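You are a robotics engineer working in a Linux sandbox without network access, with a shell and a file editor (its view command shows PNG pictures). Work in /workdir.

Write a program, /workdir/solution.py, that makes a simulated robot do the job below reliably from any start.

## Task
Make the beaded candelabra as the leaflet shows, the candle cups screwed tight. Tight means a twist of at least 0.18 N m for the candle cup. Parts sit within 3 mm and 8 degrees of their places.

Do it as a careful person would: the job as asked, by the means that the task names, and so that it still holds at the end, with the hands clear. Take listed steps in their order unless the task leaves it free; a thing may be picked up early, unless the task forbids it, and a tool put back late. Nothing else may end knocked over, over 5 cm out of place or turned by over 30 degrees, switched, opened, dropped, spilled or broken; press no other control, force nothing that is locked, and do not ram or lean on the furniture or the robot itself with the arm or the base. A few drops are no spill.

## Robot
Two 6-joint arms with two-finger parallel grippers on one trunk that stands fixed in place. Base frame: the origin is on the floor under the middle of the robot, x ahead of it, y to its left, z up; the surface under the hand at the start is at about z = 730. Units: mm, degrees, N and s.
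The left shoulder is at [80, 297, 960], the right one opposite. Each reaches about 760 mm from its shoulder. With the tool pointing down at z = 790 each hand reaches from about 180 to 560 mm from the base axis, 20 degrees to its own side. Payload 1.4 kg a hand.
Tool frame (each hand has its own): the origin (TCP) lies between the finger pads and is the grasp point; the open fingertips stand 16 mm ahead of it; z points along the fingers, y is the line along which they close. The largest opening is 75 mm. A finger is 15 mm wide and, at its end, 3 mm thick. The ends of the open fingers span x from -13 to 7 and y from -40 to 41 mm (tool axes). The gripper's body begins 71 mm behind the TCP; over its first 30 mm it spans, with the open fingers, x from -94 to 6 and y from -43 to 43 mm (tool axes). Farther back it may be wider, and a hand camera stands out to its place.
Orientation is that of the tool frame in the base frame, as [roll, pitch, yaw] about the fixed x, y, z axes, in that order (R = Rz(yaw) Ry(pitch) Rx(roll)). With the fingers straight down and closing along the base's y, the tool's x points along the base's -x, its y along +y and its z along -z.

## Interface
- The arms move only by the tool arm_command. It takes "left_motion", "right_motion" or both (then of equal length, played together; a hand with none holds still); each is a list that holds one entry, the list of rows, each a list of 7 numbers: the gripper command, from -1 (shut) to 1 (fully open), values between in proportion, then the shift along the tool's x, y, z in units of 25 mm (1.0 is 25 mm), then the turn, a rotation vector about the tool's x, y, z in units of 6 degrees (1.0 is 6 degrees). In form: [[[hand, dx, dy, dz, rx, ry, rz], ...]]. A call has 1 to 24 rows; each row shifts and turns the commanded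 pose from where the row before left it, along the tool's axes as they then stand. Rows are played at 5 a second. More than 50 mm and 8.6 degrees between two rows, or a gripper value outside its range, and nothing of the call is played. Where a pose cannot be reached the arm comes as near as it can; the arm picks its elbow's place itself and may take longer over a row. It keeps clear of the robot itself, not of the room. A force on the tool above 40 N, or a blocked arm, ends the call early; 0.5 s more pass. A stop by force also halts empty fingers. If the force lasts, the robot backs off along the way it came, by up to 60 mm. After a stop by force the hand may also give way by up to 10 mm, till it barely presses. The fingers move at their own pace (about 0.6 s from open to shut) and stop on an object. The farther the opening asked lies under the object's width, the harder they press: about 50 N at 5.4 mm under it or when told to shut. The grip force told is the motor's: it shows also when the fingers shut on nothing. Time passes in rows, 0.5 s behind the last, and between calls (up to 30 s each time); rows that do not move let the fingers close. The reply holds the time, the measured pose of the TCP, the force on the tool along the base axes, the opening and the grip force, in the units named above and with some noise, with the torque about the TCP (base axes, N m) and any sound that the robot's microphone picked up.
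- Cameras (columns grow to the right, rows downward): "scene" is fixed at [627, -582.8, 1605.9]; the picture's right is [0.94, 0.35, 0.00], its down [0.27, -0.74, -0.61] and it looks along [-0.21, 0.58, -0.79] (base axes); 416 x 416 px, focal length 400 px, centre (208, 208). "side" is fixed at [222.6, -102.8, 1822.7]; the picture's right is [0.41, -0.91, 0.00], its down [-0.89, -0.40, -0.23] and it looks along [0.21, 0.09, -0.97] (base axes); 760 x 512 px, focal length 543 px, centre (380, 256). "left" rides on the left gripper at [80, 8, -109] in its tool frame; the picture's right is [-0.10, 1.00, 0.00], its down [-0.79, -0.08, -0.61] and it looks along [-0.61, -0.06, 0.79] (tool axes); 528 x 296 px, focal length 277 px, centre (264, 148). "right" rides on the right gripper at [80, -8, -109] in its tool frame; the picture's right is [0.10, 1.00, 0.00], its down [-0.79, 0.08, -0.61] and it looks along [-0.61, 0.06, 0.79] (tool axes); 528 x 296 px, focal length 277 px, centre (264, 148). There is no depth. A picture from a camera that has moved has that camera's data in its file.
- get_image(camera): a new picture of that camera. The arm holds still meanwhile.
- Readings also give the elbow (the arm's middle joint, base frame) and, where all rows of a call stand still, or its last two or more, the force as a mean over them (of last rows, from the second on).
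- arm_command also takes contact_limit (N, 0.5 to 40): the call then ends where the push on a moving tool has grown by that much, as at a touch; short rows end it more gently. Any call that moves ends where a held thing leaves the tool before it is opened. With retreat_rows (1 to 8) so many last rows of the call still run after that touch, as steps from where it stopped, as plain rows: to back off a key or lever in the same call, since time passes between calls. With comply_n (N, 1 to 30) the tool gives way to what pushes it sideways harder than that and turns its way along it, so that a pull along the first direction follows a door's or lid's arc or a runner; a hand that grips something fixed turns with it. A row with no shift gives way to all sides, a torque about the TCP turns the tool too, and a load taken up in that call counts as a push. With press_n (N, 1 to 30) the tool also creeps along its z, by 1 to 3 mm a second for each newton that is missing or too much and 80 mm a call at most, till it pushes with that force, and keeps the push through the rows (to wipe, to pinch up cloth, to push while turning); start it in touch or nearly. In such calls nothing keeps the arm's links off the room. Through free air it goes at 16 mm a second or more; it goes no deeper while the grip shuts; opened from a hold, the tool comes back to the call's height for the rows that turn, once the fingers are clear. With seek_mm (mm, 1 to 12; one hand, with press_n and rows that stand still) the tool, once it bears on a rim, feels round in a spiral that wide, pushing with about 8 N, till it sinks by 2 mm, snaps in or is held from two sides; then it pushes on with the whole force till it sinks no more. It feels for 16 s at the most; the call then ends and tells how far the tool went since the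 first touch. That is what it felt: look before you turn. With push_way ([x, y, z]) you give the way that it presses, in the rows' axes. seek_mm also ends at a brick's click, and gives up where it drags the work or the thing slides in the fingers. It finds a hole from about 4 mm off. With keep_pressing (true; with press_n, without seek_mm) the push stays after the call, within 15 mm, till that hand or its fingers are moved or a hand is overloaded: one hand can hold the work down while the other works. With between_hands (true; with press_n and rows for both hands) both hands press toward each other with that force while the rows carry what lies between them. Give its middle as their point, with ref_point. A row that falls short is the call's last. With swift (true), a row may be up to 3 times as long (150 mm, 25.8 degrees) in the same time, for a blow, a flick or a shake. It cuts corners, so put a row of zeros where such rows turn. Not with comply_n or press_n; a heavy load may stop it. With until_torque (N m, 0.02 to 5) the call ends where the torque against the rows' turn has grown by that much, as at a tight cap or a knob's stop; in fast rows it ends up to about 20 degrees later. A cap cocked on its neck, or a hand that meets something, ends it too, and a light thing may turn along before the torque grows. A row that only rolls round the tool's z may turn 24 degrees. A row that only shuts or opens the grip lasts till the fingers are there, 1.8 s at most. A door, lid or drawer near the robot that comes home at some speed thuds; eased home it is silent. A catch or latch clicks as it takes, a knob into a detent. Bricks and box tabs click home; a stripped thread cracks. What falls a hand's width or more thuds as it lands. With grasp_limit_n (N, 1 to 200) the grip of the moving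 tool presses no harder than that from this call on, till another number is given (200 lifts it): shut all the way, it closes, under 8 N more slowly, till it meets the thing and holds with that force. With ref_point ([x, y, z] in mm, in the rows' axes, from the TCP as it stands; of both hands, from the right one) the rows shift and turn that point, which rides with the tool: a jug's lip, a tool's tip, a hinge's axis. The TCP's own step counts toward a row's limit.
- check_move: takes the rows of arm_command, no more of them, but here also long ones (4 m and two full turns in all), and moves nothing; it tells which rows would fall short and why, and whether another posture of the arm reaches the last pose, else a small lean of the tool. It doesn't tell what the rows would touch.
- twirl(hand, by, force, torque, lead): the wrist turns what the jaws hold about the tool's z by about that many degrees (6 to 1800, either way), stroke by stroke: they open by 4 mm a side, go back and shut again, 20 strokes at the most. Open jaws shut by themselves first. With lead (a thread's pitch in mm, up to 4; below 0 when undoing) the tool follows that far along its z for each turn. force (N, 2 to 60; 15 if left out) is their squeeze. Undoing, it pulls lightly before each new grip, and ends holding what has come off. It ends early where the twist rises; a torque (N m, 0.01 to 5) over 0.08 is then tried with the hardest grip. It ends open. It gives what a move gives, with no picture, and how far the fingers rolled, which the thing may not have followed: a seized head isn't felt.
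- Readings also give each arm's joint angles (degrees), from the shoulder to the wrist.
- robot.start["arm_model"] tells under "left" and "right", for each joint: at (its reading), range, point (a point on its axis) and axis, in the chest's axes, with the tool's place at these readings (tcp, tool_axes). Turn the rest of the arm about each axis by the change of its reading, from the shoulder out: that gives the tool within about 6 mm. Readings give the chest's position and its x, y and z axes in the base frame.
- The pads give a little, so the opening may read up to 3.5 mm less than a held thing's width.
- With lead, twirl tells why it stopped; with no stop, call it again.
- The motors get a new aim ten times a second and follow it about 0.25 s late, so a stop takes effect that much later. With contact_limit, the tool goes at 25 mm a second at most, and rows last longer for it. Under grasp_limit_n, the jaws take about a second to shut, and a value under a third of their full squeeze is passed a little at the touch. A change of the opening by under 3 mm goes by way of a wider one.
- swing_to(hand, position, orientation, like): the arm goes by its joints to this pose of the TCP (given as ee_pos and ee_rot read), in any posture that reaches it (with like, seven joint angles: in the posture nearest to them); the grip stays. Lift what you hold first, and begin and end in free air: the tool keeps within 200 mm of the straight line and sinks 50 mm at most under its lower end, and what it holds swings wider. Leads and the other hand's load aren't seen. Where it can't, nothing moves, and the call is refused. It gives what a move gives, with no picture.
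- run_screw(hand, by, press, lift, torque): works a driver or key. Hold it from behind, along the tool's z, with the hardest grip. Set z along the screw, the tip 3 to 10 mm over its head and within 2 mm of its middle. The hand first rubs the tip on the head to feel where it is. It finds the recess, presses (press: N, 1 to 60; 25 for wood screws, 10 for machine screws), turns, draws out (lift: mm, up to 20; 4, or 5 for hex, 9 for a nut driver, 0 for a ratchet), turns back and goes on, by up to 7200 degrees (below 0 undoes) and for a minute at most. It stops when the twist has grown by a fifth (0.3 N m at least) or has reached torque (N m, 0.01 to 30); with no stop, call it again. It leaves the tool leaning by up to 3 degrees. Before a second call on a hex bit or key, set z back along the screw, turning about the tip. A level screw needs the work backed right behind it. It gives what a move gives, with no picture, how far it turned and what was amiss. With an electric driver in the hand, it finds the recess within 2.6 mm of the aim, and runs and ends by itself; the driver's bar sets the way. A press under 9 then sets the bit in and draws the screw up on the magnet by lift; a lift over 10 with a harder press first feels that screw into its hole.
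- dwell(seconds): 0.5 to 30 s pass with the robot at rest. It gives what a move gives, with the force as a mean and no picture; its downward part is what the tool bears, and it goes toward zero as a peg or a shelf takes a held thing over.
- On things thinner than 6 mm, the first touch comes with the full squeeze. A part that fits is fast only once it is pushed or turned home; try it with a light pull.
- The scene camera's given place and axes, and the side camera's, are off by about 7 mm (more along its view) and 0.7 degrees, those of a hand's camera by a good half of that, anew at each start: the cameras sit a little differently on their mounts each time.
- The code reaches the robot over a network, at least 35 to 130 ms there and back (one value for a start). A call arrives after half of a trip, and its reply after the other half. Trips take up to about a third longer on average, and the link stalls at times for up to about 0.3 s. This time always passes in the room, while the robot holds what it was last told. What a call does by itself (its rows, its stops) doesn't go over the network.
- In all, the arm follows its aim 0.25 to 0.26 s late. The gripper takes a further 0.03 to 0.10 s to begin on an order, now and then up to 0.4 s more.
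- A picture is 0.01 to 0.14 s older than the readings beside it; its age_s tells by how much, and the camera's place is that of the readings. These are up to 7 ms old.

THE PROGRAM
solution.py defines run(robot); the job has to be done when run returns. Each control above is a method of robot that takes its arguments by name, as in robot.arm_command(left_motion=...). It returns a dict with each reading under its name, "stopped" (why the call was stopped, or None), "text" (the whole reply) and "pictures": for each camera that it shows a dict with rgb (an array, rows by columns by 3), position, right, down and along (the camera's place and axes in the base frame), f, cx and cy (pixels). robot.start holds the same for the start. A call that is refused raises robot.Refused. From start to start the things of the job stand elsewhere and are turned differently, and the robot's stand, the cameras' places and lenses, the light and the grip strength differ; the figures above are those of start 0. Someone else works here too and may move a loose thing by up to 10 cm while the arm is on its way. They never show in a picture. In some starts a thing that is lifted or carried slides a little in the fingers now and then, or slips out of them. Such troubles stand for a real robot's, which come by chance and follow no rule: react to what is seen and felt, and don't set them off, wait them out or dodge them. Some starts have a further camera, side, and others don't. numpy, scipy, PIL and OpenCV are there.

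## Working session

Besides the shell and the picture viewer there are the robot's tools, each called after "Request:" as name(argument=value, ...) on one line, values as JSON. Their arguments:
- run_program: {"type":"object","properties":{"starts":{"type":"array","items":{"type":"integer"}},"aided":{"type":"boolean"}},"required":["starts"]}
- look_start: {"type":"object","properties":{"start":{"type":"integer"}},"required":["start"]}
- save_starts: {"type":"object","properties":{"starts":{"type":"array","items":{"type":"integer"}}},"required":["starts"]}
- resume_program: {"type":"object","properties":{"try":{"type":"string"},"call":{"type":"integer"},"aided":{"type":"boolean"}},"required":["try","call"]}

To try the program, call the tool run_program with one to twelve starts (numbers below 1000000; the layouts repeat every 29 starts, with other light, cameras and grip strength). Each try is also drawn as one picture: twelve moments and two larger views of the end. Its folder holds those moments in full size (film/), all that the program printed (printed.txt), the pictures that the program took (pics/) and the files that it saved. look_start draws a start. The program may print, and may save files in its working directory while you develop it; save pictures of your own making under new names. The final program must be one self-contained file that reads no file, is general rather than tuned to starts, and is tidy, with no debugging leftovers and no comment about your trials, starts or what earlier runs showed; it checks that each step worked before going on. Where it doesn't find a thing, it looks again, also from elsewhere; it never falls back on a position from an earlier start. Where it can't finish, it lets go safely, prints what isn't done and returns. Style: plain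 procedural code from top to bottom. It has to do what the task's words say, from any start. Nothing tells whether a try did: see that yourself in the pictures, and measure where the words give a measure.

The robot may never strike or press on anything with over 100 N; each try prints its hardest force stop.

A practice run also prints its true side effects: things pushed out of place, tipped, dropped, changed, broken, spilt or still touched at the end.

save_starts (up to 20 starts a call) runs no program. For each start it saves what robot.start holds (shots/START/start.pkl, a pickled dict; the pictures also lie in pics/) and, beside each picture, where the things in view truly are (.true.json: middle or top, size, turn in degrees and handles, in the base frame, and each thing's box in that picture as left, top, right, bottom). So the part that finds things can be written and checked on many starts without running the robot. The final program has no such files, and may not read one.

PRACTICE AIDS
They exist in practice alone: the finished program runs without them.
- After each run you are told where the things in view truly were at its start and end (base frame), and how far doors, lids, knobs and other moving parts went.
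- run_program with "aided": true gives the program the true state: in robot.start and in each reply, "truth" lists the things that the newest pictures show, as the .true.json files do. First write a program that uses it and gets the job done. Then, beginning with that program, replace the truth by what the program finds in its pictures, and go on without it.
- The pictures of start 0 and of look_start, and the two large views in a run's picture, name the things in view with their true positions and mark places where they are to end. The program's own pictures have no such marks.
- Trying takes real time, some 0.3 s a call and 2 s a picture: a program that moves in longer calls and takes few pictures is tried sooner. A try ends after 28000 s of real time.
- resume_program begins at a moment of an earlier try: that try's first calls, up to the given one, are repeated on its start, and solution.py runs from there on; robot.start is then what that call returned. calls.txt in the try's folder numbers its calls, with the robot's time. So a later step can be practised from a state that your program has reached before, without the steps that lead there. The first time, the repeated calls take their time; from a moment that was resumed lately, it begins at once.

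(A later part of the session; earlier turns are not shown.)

View /workdir/pics/ends.png

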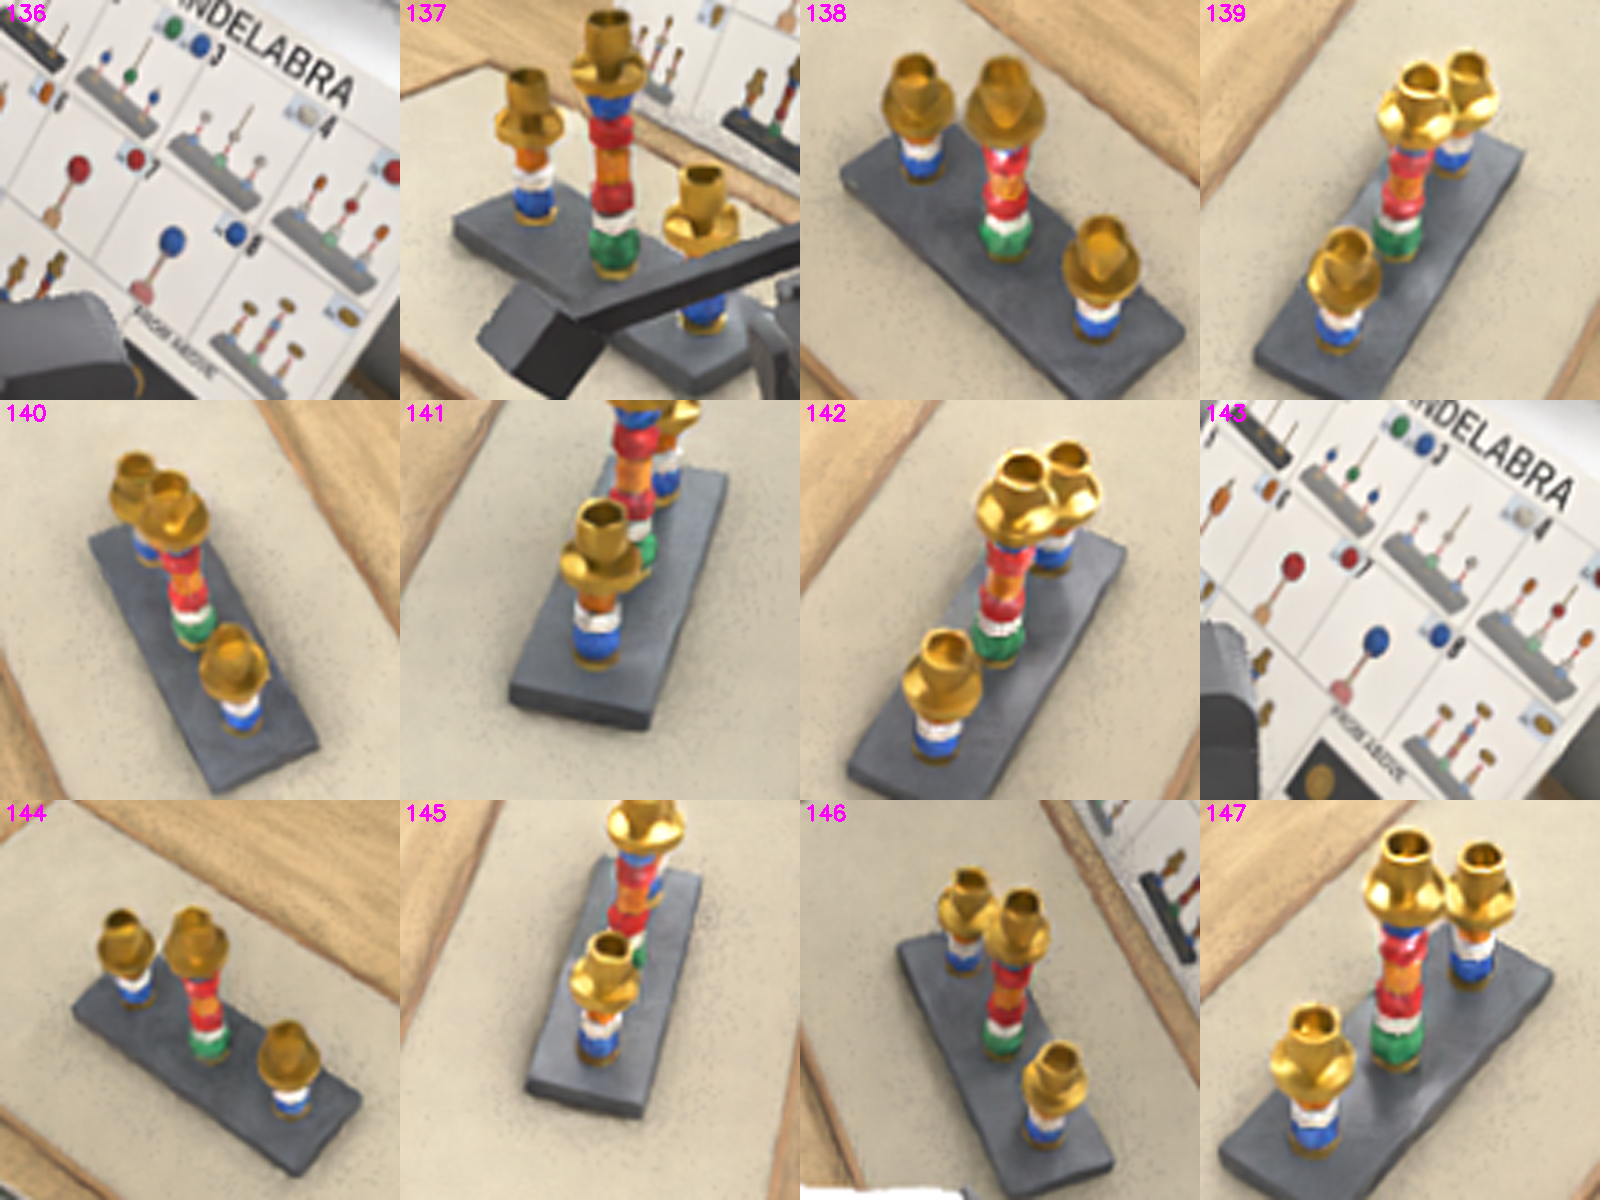

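View /workdir/pics/lasts.png

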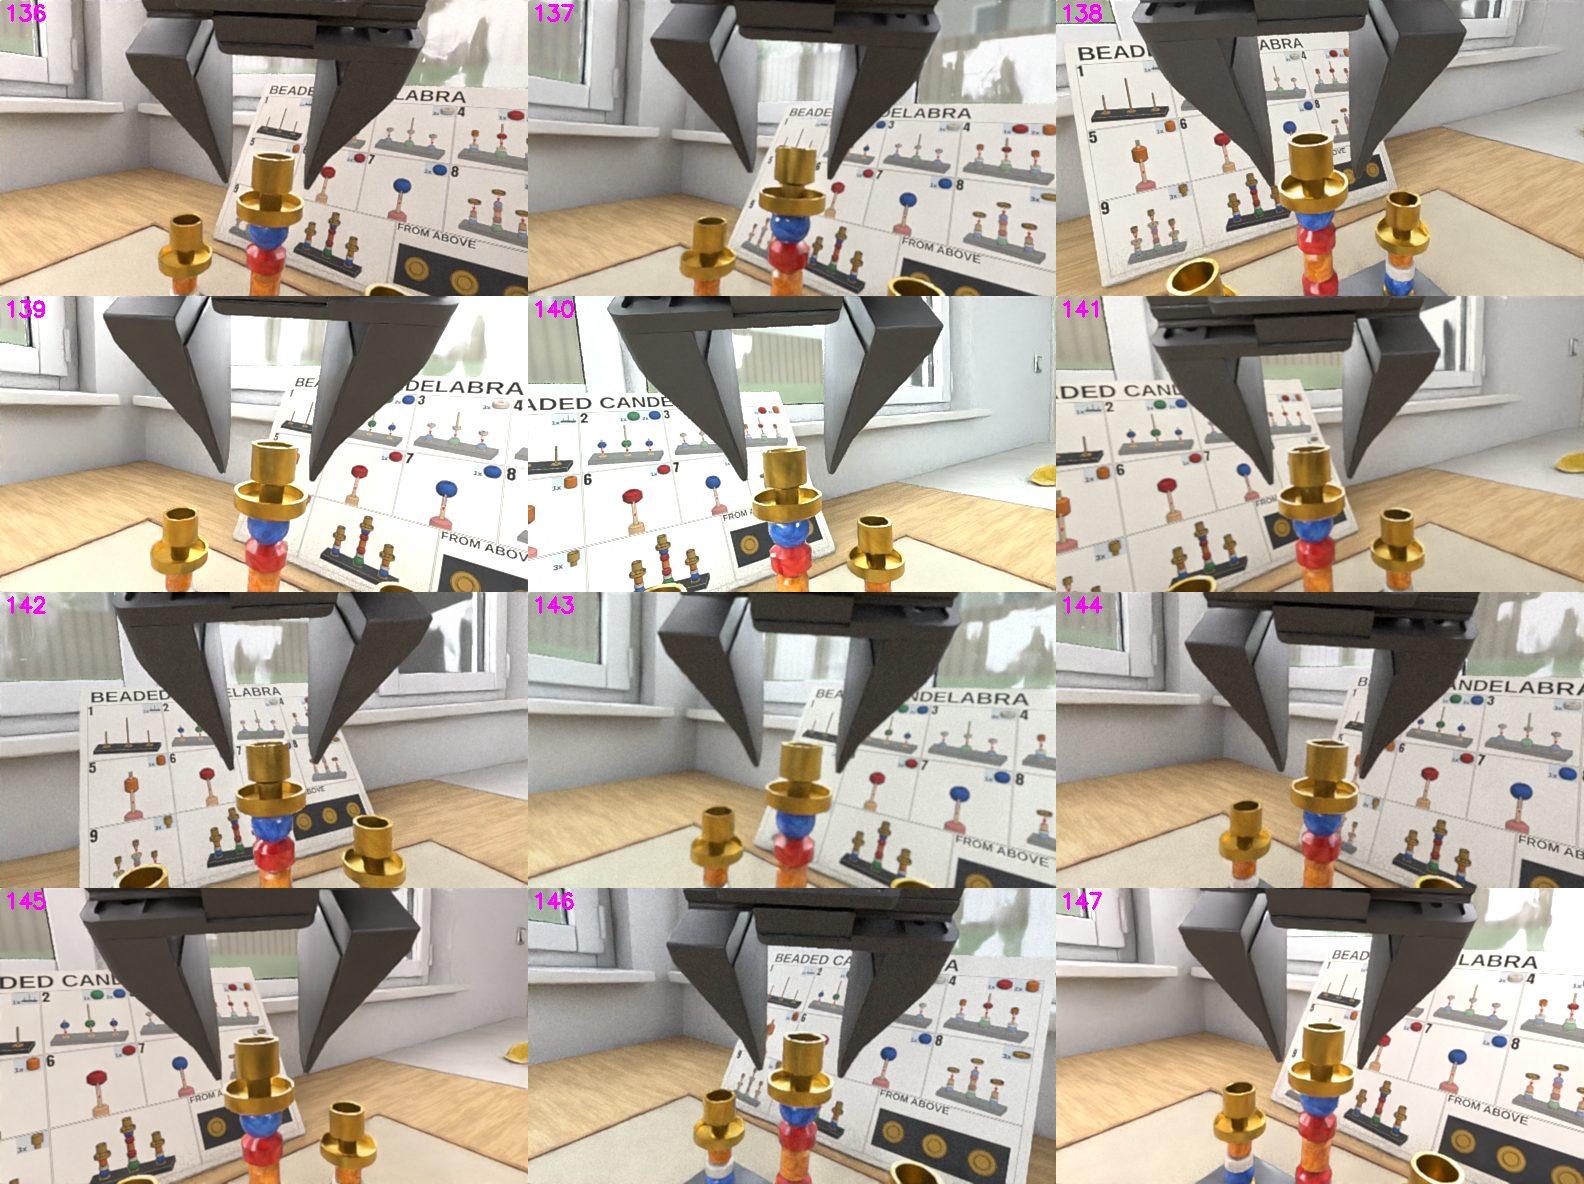

